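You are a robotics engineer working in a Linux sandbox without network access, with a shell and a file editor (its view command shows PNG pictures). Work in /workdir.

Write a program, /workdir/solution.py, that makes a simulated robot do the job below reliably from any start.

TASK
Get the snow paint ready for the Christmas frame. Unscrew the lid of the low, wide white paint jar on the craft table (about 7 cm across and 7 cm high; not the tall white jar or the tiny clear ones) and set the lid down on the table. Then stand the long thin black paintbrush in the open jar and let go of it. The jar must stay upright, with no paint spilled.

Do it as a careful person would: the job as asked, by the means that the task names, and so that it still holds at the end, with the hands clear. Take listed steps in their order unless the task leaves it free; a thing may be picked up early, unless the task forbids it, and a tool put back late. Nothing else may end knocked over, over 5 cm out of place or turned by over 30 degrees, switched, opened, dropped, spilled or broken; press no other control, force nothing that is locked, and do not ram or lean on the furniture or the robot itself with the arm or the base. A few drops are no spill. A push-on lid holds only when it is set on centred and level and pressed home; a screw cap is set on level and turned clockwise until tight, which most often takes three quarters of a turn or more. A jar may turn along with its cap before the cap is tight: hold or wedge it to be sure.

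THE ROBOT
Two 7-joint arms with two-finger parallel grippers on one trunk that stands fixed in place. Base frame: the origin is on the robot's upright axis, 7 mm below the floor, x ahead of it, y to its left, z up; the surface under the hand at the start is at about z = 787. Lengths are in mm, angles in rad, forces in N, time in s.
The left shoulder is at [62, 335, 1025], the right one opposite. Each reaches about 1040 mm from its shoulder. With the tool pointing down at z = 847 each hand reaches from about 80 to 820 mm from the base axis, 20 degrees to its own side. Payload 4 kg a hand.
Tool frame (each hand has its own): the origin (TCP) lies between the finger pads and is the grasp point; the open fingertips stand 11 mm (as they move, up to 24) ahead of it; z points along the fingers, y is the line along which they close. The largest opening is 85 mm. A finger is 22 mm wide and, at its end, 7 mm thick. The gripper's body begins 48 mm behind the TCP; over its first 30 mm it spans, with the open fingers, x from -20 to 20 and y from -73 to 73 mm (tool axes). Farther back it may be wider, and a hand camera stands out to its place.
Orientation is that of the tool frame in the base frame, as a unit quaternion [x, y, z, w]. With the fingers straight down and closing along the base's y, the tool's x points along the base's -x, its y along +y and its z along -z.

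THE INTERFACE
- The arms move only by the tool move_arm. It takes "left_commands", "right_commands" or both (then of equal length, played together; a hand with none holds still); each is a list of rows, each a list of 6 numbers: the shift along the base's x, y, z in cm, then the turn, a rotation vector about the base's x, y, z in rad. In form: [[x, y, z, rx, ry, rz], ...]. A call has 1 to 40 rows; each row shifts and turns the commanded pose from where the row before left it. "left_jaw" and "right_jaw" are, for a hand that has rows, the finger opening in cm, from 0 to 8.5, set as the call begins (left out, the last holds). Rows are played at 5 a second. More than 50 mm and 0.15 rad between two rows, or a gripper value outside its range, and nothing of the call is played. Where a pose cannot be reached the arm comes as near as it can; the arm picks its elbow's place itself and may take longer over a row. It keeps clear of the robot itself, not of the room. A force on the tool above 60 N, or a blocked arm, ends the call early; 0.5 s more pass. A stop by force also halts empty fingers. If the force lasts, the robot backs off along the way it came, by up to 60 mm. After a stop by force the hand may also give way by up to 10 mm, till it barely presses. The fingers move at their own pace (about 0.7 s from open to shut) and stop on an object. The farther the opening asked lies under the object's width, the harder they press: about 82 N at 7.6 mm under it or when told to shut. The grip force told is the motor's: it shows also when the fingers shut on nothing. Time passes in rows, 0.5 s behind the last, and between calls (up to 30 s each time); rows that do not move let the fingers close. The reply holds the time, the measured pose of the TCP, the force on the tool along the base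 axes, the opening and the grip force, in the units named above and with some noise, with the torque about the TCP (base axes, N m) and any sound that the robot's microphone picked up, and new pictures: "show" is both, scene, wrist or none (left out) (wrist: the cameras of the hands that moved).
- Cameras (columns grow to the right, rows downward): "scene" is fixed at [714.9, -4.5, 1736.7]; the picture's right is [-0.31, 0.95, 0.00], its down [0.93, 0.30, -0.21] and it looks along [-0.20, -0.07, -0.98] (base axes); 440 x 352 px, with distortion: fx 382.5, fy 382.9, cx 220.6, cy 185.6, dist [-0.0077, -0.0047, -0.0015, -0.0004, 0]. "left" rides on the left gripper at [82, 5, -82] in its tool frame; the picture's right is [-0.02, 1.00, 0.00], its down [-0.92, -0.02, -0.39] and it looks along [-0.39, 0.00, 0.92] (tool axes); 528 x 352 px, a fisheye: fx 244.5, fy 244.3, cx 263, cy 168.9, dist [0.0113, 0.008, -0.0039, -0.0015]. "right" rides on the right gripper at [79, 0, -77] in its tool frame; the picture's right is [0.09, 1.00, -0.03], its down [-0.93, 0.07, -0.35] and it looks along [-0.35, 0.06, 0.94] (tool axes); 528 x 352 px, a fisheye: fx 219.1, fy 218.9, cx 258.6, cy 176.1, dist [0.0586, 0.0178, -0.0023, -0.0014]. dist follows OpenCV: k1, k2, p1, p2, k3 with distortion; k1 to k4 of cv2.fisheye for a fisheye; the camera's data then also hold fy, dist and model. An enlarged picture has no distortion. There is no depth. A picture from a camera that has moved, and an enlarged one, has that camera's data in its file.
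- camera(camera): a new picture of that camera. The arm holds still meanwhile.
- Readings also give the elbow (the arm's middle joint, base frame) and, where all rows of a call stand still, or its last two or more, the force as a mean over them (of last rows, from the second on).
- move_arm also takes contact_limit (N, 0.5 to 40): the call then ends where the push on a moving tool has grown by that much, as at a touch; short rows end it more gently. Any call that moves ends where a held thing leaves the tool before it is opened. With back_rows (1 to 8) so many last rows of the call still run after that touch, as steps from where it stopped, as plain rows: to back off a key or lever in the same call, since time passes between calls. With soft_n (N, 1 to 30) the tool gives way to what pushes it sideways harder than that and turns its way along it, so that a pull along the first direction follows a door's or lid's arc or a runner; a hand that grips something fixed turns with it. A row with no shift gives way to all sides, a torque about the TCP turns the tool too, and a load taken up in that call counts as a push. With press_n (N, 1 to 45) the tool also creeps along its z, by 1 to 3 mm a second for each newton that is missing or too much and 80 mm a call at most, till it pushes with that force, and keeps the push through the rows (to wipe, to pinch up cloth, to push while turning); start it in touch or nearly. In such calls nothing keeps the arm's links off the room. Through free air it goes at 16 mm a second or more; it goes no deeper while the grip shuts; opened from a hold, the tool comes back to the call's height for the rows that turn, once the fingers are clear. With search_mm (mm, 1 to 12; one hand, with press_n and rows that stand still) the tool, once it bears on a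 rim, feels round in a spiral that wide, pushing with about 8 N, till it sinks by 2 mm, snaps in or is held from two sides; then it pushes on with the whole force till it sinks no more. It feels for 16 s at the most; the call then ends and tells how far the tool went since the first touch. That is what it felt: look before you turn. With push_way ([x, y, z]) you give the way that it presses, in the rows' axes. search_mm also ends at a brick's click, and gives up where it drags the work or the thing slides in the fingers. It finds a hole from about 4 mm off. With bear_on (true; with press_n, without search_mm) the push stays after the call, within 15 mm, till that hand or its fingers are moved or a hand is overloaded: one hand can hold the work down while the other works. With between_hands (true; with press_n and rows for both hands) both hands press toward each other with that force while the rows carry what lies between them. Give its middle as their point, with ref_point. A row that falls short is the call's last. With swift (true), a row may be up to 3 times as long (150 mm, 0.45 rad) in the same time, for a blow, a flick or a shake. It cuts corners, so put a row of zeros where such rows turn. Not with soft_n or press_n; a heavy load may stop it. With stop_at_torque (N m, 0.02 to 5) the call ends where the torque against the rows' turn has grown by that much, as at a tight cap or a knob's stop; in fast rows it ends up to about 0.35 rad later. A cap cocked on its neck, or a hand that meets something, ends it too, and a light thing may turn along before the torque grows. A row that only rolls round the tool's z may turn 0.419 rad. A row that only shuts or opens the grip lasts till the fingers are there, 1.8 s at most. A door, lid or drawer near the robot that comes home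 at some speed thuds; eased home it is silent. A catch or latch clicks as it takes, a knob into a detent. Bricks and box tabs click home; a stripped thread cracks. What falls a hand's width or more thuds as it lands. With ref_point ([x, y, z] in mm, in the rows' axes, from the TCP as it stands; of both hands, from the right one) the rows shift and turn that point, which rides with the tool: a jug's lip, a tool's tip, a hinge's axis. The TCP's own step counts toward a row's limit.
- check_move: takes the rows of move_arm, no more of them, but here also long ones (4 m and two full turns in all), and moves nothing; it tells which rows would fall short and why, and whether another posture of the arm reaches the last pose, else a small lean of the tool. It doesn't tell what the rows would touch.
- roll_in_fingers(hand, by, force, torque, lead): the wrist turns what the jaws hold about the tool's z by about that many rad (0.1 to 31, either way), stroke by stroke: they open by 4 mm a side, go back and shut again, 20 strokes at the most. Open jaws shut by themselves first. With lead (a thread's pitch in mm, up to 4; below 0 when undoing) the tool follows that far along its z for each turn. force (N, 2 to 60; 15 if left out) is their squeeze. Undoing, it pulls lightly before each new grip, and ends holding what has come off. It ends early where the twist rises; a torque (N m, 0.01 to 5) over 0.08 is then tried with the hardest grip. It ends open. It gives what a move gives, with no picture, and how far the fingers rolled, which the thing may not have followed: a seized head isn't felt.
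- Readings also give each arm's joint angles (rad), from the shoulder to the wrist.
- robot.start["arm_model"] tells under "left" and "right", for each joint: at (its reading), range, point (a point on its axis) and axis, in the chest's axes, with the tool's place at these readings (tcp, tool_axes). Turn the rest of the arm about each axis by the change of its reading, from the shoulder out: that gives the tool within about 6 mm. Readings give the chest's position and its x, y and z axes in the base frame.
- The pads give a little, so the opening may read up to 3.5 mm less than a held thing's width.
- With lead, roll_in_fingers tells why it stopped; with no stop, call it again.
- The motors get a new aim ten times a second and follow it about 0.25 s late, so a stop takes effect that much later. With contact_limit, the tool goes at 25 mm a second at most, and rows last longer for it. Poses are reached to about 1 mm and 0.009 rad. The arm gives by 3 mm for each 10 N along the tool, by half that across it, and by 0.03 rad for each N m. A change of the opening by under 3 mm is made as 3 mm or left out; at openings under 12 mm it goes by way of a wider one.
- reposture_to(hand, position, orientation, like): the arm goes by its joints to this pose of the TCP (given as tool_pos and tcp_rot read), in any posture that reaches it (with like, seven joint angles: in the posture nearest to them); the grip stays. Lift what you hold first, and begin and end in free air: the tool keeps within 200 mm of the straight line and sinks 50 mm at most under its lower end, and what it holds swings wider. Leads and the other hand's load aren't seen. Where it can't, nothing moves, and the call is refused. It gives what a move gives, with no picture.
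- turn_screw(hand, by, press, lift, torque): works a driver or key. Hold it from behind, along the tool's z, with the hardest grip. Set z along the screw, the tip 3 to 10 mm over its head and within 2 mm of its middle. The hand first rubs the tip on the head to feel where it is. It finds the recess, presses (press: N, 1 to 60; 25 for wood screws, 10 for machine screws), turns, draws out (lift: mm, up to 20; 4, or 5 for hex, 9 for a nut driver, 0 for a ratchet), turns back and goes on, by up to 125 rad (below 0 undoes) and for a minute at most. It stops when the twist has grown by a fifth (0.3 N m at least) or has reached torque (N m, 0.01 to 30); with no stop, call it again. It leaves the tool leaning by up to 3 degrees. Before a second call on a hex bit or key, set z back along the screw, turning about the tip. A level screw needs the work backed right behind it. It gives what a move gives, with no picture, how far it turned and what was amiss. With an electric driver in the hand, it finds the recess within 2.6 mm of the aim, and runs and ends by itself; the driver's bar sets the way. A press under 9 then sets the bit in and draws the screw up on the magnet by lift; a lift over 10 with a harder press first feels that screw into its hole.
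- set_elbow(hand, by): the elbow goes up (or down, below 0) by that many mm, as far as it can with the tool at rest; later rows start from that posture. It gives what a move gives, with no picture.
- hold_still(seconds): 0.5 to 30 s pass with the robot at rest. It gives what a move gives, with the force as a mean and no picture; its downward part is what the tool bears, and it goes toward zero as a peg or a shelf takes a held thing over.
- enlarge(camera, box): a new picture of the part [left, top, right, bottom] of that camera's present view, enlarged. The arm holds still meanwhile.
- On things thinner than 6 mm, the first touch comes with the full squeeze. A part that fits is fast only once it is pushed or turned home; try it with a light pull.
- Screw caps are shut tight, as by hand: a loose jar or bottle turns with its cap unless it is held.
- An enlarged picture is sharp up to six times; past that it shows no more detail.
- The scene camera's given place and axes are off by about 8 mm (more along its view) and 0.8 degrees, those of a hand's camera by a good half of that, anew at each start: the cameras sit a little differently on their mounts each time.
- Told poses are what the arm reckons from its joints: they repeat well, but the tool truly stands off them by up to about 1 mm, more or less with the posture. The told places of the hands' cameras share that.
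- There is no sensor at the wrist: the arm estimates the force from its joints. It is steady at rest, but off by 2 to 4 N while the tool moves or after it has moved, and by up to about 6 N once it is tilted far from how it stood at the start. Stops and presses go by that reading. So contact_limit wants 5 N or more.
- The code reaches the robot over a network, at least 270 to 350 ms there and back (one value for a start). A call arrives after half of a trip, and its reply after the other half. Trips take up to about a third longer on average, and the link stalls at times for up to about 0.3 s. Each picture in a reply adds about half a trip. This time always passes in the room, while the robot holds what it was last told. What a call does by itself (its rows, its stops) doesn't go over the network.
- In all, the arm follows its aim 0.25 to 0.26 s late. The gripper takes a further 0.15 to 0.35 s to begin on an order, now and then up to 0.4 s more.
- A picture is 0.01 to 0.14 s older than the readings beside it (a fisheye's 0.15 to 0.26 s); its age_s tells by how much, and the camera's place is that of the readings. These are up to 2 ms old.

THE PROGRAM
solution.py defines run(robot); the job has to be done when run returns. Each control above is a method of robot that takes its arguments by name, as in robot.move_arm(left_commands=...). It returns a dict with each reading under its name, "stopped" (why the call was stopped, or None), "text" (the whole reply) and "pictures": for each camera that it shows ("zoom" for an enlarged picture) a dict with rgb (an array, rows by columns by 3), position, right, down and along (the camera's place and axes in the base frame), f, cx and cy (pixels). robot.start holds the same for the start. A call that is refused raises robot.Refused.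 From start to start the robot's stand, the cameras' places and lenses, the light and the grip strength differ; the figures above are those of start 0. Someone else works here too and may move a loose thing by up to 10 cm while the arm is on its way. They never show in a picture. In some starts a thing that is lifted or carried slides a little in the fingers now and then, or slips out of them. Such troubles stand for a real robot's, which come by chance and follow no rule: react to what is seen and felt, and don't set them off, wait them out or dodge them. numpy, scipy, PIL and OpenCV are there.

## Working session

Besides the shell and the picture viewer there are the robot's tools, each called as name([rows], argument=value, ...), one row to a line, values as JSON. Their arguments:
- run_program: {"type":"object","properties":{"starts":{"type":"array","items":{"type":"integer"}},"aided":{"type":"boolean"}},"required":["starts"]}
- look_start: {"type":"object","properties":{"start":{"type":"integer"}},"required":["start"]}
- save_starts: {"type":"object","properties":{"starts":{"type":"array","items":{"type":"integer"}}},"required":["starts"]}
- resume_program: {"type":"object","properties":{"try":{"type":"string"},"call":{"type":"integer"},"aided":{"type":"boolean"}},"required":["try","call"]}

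Start 0 reads:
time: 0.0
left_tool_pos: [451.6, 86.7, 1102.7]
left_tcp_rot: [0.0, 1.0, 0.0, 0.0]
left_contact_force: [0.0, 0.0, 0.0]
left_moment: [0.0, 0.0, 0.0]
left_opening: 85.2
left_grasp_force: 0.0
left_joint angles: [0.335, 0.38, -0.346, 1.225, 0.126, 1.557, 2.48]
left_elbow: [206.9, 285.1, 1416.1]
right_tool_pos: [404.3, -218.4, 1156.3]
right_tcp_rot: [-0.001, 1.0, 0.0, 0.0]
right_contact_force: [0.0, 0.0, 0.0]
right_moment: [0.0, 0.0, 0.0]
right_opening: 85.2
right_grasp_force: 0.1
right_joint angles: [-0.272, 0.168, -0.716, 1.365, 0.112, 1.649, 2.716]
right_elbow: [122.0, -354.0, 1439.7]
chest position: [0.1, 0.3, 1024.7]
chest axes: [[1.0, 0.0004, 0.0], [-0.0004, 1.0, 0.0], [0.0, 0.0, 1.0]]
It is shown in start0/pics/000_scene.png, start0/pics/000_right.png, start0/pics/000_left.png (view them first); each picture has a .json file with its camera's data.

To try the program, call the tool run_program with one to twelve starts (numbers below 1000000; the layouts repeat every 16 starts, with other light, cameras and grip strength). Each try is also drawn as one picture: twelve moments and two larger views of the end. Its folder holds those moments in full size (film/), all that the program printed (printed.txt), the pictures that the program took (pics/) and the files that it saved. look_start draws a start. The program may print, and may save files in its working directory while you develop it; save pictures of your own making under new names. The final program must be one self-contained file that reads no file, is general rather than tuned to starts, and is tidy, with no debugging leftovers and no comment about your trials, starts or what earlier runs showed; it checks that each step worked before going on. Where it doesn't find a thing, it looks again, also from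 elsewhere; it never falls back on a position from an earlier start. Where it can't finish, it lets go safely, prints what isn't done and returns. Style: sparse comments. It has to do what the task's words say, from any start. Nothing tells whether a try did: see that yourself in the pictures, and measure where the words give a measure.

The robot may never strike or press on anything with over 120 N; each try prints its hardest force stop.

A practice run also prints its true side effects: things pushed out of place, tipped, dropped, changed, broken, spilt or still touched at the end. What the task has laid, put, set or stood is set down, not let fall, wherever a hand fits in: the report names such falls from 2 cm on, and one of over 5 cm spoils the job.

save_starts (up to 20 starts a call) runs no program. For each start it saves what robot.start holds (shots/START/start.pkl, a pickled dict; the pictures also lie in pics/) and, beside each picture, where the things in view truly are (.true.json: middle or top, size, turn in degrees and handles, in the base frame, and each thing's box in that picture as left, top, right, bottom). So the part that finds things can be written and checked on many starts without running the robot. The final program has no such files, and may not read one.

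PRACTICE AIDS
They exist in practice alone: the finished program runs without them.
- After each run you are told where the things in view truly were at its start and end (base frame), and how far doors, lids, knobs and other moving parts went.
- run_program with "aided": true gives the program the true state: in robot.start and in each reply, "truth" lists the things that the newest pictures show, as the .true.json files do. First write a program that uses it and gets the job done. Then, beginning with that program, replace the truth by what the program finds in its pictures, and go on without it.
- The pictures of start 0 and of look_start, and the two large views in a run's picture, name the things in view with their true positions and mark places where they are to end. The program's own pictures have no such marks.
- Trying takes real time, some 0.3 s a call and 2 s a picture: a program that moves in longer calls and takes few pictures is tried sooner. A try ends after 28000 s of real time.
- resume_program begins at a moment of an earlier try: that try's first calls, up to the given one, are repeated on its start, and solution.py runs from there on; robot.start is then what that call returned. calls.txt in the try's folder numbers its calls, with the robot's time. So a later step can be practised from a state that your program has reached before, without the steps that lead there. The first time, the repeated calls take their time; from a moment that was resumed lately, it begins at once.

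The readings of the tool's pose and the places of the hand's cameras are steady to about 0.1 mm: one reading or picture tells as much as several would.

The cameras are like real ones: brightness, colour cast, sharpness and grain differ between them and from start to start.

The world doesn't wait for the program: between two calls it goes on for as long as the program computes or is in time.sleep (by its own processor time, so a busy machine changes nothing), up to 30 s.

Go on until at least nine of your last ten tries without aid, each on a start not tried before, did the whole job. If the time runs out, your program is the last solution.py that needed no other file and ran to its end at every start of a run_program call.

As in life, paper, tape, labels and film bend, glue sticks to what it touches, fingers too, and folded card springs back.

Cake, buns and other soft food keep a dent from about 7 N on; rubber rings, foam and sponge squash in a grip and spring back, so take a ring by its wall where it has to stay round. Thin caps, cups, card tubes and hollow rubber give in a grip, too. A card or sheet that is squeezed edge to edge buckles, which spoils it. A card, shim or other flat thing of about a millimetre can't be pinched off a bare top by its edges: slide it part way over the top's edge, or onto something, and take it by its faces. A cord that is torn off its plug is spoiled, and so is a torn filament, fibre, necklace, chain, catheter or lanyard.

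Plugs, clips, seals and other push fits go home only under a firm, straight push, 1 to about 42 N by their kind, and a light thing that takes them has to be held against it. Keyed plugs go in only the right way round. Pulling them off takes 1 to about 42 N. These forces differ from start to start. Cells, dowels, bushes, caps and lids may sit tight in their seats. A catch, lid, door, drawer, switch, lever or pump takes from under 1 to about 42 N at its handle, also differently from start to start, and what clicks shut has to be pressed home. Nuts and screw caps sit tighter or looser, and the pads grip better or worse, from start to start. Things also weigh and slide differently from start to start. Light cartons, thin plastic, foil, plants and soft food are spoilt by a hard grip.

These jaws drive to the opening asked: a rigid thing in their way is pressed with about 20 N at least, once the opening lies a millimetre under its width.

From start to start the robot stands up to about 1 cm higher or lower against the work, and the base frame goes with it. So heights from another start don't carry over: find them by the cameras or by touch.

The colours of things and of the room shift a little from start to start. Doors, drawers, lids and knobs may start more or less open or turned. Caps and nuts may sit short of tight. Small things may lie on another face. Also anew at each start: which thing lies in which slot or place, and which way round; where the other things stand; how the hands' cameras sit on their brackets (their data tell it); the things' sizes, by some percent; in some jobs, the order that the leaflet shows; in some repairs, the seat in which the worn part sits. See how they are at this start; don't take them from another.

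```bash
cd /workdir; ls -laR . | head -50; cat start0/pics/*.json; nproc; python3 -c "import cv2, scipy, numpy; print(cv2.__version__, scipy.__version__, numpy.__version__)"
```

```text
.:
total 16
drwxr-xr-x  4 agent agent 4096 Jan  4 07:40 .
drwxr-xr-x 22 root  root  4096 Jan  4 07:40 ..
drwxr-xr-x  2 agent agent 4096 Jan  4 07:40 pics
drwxr-xr-x  3 agent agent 4096 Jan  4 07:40 start0

./pics:
total 8
drwxr-xr-x 2 agent agent 4096 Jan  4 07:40 .
drwxr-xr-x 4 agent agent 4096 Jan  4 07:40 ..

./start0:
total 12
drwxr-xr-x 3 agent agent 4096 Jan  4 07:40 .
drwxr-xr-x 4 agent agent 4096 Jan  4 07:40 ..
drwxr-xr-x 2 agent agent 4096 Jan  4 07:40 pics

./start0/pics:
total 920
drwxr-xr-x 2 agent agent   4096 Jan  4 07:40 .
drwxr-xr-x 3 agent agent   4096 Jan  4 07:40 ..
-rw-r--r-- 1 agent agent    271 Jan  1  1970 000_left.json
-rw-r--r-- 1 agent agent 342303 Jan  1  1970 000_left.png
-rw-r--r-- 1 agent agent    271 Jan  1  1970 000_right.json
-rw-r--r-- 1 agent agent 270352 Jan  1  1970 000_right.png
-rw-r--r-- 1 agent agent    274 Jan  1  1970 000_scene.json
-rw-r--r-- 1 agent agent 303072 Jan  1  1970 000_scene.png
{"position": [369.5, 92.5, 1184.3], "right": [0.0162, 0.9999, 0.0054], "down": [0.9191, -0.017, 0.3938], "along": [0.3938, -0.0014, -0.9192], "f": 244.5, "cx": 263.0, "cy": 168.9, "fy": 244.3, "dist": [0.0113, 0.008, -0.0039, -0.0015], "model": "fisheye", "age_s": 0.215}{"position": [325.9, -217.3, 1232.9], "right": [-0.0883, 0.9955, 0.0343], "down": [0.9326, 0.0705, 0.354], "along": [0.35, 0.0632, -0.9346], "f": 219.1, "cx": 258.6, "cy": 176.1, "fy": 218.9, "dist": [0.0586, 0.0178, -0.0023, -0.0014], "model": "fisheye", "age_s": 0.225}{"position": [714.9, -4.5, 1736.7], "right": [-0.3116, 0.9502, 0.0], "down": [0.9292, 0.3047, -0.209], "along": [-0.1986, -0.0651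, -0.9779], "f": 382.5, "cx": 220.6, "cy": 185.6, "fy": 382.9, "dist": [-0.0077, -0.0047, -0.0015, -0.0004, 0], "model": "radial", "age_s": 0.05}2
4.12.0 1.16.1 2.3.5
```

View /workdir/start0/pics/000_scene.png

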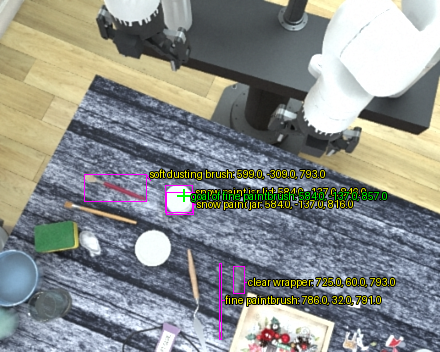

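View /workdir/start0/pics/000_right.png

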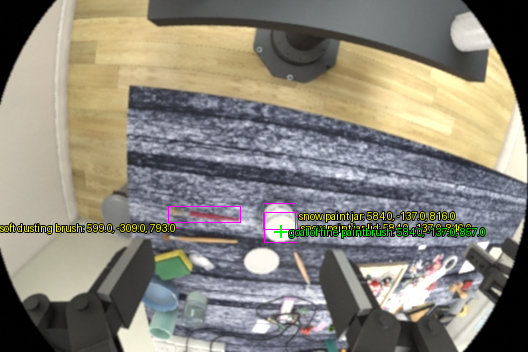

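View /workdir/start0/pics/000_left.png

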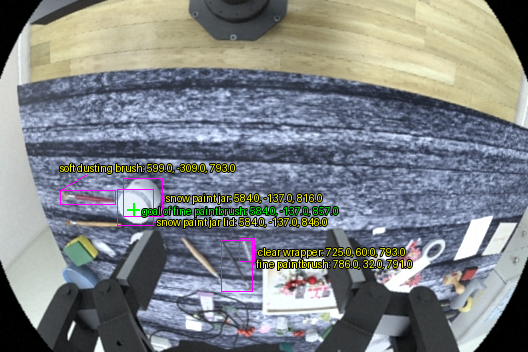

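save_starts(starts=[0,1,2,3,4,5,6,7,8,9,10,11,12,13,14,15,16,17,18,19])

```text
shots/0: start.pkl, pics/000_scene.true.json, pics/000_right.true.json, pics/000_left.true.json
shots/1: start.pkl, pics/000_scene.true.json, pics/000_right.true.json, pics/000_left.true.json
shots/2: start.pkl, pics/000_scene.true.json, pics/000_right.true.json, pics/000_left.true.json
shots/3: start.pkl, pics/000_scene.true.json, pics/000_right.true.json, pics/000_left.true.json
shots/4: start.pkl, pics/000_scene.true.json, pics/000_right.true.json, pics/000_left.true.json
shots/5: start.pkl, pics/000_scene.true.json, pics/000_right.true.json, pics/000_left.true.json
shots/6: start.pkl, pics/000_scene.true.json, pics/000_right.true.json, pics/000_left.true.json
shots/7: start.pkl, pics/000_scene.true.json, pics/000_right.true.json, pics/000_left.true.json
shots/8: start.pkl, pics/000_scene.true.json, pics/000_right.true.json, pics/000_left.true.json
shots/9: start.pkl, pics/000_scene.true.json, pics/000_right.true.json, pics/000_left.true.json
shots/10: start.pkl, pics/000_scene.true.json, pics/000_right.true.json, pics/000_left.true.json
shots/11: start.pkl, pics/000_scene.true.json, pics/000_right.true.json, pics/000_left.true.json
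shots/12: start.pkl, pics/000_scene.true.json, pics/000_right.true.json, pics/000_left.true.json
shots/13: start.pkl, pics/000_scene.true.json, pics/000_right.true.json, pics/000_left.true.json
shots/14: start.pkl, pics/000_scene.true.json, pics/000_right.true.json, pics/000_left.true.json
shots/15: start.pkl, pics/000_scene.true.json, pics/000_right.true.json, pics/000_left.true.json
shots/16: start.pkl, pics/000_scene.true.json, pics/000_right.true.json, pics/000_left.true.json
shots/17: start.pkl, pics/000_scene.true.json, pics/000_right.true.json, pics/000_left.true.json
shots/18: start.pkl, pics/000_scene.true.json, pics/000_right.true.json, pics/000_left.true.json
shots/19: start.pkl, pics/000_scene.true.json, pics/000_right.true.json, pics/000_left.true.json
```

```bash
cd /workdir; ls shots/0 shots/0/pics; cat shots/0/pics/000_scene.true.json; echo; cat shots/0/pics/000_left.true.json; echo; python3 -c "
import pickle
d=pickle.load(open('shots/0/start.pkl','rb'))
for k,v in d.items():
    if k=='pictures':
        for c,p in v.items(): print(c,{a:(b if a!='rgb' else b.shape) for a,b in p.items()})
    else: print(k,repr(v))
"
```

```text
shots/0:
pics
start.pkl

shots/0/pics:
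000_left.json
000_left.png
000_left.true.json
000_right.json
000_right.png
000_right.true.json
000_scene.json
000_scene.png
000_scene.true.json
{"time_s": 0.0, "things": [{"name": "snow paint jar", "centre": [584.0, -137.0, 816.0], "size": [68.0, 66.0, 57.0], "yaw": -105.0, "tilt": 0, "foot_top_z": [787.0, 844.0], "box": [166, 192, 193, 214]}, {"name": "fine paintbrush", "centre": [786.0, 32.0, 791.0], "size": [180.0, 6.0, 6.0], "yaw": 17.0, "tilt": 9, "foot_top_z": [787.0, 794.0], "box": [219, 263, 221, 339]}, {"name": "snow paint jar lid", "centre": [584.0, -137.0, 846.0], "size": [65.0, 64.0, 16.0], "yaw": -105.0, "tilt": 0, "foot_top_z": [838.0, 854.0], "box": [165, 185, 192, 212]}, {"name": "clear wrapper", "centre": [725.0, 60.0, 793.0], "corners": [[757.0, 58.0, 795.0], [755.0, 74.0, 788.0], [691.0, 67.0, 788.0], [696.0, 42.0, 788.0]], "top_z": 800.0, "own_corners": [[691.0, 67.0, 788.0], [696.0, 42.0, 788.0], [757.0, 59.0, 788.0], [755.0, 74.0, 788.0]], "lies_open": 0.72, "box": [233, 266, 244, 293]}, {"name": "soft dusting brush", "centre": [599.0, -309.0, 793.0], "size": [170.0, 23.0, 11.0], "yaw": -94.0, "tilt": 9, "foot_top_z": [786.0, 800.0], "box": [84, 174, 146, 201]}]}
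{"time_s": 0.0, "things": [{"name": "snow paint jar", "centre": [584.0, -137.0, 816.0], "size": [68.0, 66.0, 57.0], "yaw": -105.0, "tilt": 0, "foot_top_z": [787.0, 844.0], "box": [123, 178, 162, 216]}, {"name": "fine paintbrush", "centre": [786.0, 32.0, 791.0], "size": [180.0, 6.0, 6.0], "yaw": 17.0, "tilt": 9, "foot_top_z": [787.0, 794.0], "box": [221, 240, 252, 291]}, {"name": "snow paint jar lid", "centre": [584.0, -137.0, 846.0], "size": [65.0, 64.0, 16.0], "yaw": -105.0, "tilt": 0, "foot_top_z": [838.0, 854.0], "box": [117, 189, 153, 225]}, {"name": "clear wrapper", "centre": [725.0, 60.0, 793.0], "corners": [[757.0, 58.0, 795.0], [755.0, 74.0, 788.0], [691.0, 67.0, 788.0], [696.0, 42.0, 788.0]], "top_z": 800.0, "own_corners": [[691.0, 67.0, 788.0], [696.0, 42.0, 788.0], [757.0, 59.0, 788.0], [755.0, 74.0, 788.0]], "lies_open": 0.72, "box": [239, 238, 254, 261]}, {"name": "soft dusting brush", "centre": [599.0, -309.0, 793.0], "size": [170.0, 23.0, 11.0], "yaw": -94.0, "tilt": 9, "foot_top_z": [786.0, 800.0], "box": [60, 190, 115, 204]}]}
stopped None
text 'time: 0.0\nleft_tool_pos: [451.6, 86.7, 1102.7]\nleft_tcp_rot: [0.0, 1.0, 0.0, 0.0]\nleft_contact_force: [0.0, 0.0, 0.0]\nleft_moment: [0.0, 0.0, 0.0]\nleft_opening: 85.2\nleft_grasp_force: 0.0\nleft_joint angles: [0.335, 0.38, -0.346, 1.225, 0.126, 1.557, 2.48]\nleft_elbow: [206.9, 285.1, 1416.1]\nright_tool_pos: [404.3, -218.4, 1156.3]\nright_tcp_rot: [-0.001, 1.0, 0.0, 0.0]\nright_contact_force: [0.0, 0.0, 0.0]\nright_moment: [0.0, 0.0, 0.0]\nright_opening: 85.2\nright_grasp_force: 0.1\nright_joint angles: [-0.272, 0.168, -0.716, 1.365, 0.112, 1.649, 2.716]\nright_elbow: [122.0, -354.0, 1439.7]\nchest position: [0.1, 0.3, 1024.7]\nchest axes: [[1.0, 0.0004, 0.0], [-0.0004, 1.0, 0.0], [0.0, 0.0, 1.0]]'
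time 0.0
left_tool_pos [451.6, 86.7, 1102.7]
left_tcp_rot [0.0, 1.0, 0.0, 0.0]
left_contact_force [0.0, 0.0, 0.0]
left_moment [0.0, 0.0, 0.0]
left_opening 85.2
left_grasp_force 0.0
left_joint angles [0.335, 0.38, -0.346, 1.225, 0.126, 1.557, 2.48]
left_elbow [206.9, 285.1, 1416.1]
right_tool_pos [404.3, -218.4, 1156.3]
right_tcp_rot [-0.001, 1.0, 0.0, 0.0]
right_contact_force [0.0, 0.0, 0.0]
right_moment [0.0, 0.0, 0.0]
right_opening 85.2
right_grasp_force 0.1
right_joint angles [-0.272, 0.168, -0.716, 1.365, 0.112, 1.649, 2.716]
right_elbow [122.0, -354.0, 1439.7]
chest position [0.1, 0.3, 1024.7]
chest axes [[1.0, 0.0004, 0.0], [-0.0004, 1.0, 0.0], [0.0, 0.0, 1.0]]
scene {'position': array([ 714.9,   -4.5, 1736.7]), 'right': array([-0.3116,  0.9502,  0.    ]), 'down': array([ 0.9292,  0.3047, -0.209 ]), 'along': array([-0.1986, -0.0651, -0.9779]), 'f': 382.5, 'cx': 220.6, 'cy': 185.6, 'fy': 382.9, 'dist': array([-0.0077, -0.0047, -0.0015, -0.0004,  0.    ]), 'model': 'radial', 'age_s': 0.05, 'rgb': (352, 440, 3)}
right {'position': array([ 325.9, -217.3, 1232.9]), 'right': array([-0.0883,  0.9955,  0.0343]), 'down': array([0.9326, 0.0705, 0.354 ]), 'along': array([ 0.35  ,  0.0632, -0.9346]), 'f': 219.1, 'cx': 258.6, 'cy': 176.1, 'fy': 218.9, 'dist': array([ 0.0586,  0.0178, -0.0023, -0.0014]), 'model': 'fisheye', 'age_s': 0.225, 'rgb': (352, 528, 3)}
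left {'position': array([ 369.5,   92.5, 1184.3]), 'right': array([0.0162, 0.9999, 0.0054]), 'down': array([ 0.9191, -0.017 ,  0.3938]), 'along': array([ 0.3938, -0.0014, -0.9192]), 'f': 244.5, 'cx': 263.0, 'cy': 168.9, 'fy': 244.3, 'dist': array([ 0.0113,  0.008 , -0.0039, -0.0015]), 'model': 'fisheye', 'age_s': 0.215, 'rgb': (352, 528, 3)}
arm_model {'left': {'at': [0.3358, 0.38066, -0.34592, 1.22592, 0.12654, 1.55596, 2.48046], 'range': [[-3.05433, 3.05433], [-2.19911, 2.19911], [-3.05433, 3.05433], [0.03491, 2.53073], [-3.05433, 3.05433], [-2.04204, 2.04204], [-3.05433, 3.05433]], 'point': [[60.0, 330.0, -128.4], [61.8, 335.1, 0.0], [137.7, 315.3, 195.3], [207.6, 284.6, 391.5], [368.3, 151.7, 389.1], [451.8, 86.5, 387.5], [451.7, 86.5, 220.1]], 'axis': [[0.0, 0.0, -1.0], [0.3296, 0.9441, 0.0], [0.3507, -0.1224, 0.9284], [0.6073, 0.7844, -0.126], [0.7895, -0.6136, -0.0151], [0.6137, 0.7896, 0.0002], [-0.0001, 0.0003, -1.0]], 'slides': [False, False, False, False, False, False, False], 'tcp': [451.6, 86.5, 78.0], 'tool_axes': [[-1.0, -0.0003, 0.0001], [-0.0003, 1.0, 0.0003], [-0.0001, 0.0003, -1.0]]}, 'right': {'at': [-0.27262, 0.16773, -0.71593, 1.36397, 0.11083, 1.65003, 2.71521], 'range': [[-3.05433, 3.05433], [-2.19911, 2.19911], [-3.05433, 3.05433], [0.03491, 2.53073], [-3.05433, 3.05433], [-2.04204, 2.04204], [-3.05433, 3.05433]], 'point': [[60.0, -330.0, -128.4], [58.6, -335.2, 0.0], [90.7, -350.8, 207.4], [121.8, -354.5, 415.6], [308.2, -262.6, 432.8], [404.2, -218.7, 441.1], [404.2, -218.6, 273.7]], 'axis': [[0.0, 0.0, 1.0], [0.2693, 0.9631, 0.0], [-0.1608, 0.045, -0.986], [-0.42, 0.9009, 0.1096], [-0.9071, -0.4133, -0.0792], [-0.4146, 0.91, -0.0007], [-0.0004, 0.0006, 1.0]], 'slides': [False, False, False, False, False, False, False], 'tcp': [404.3, -218.7, 131.6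], 'tool_axes': [[-1.0, -0.001, -0.0004], [-0.001, 1.0, -0.0006], [0.0004, -0.0006, -1.0]]}}
```

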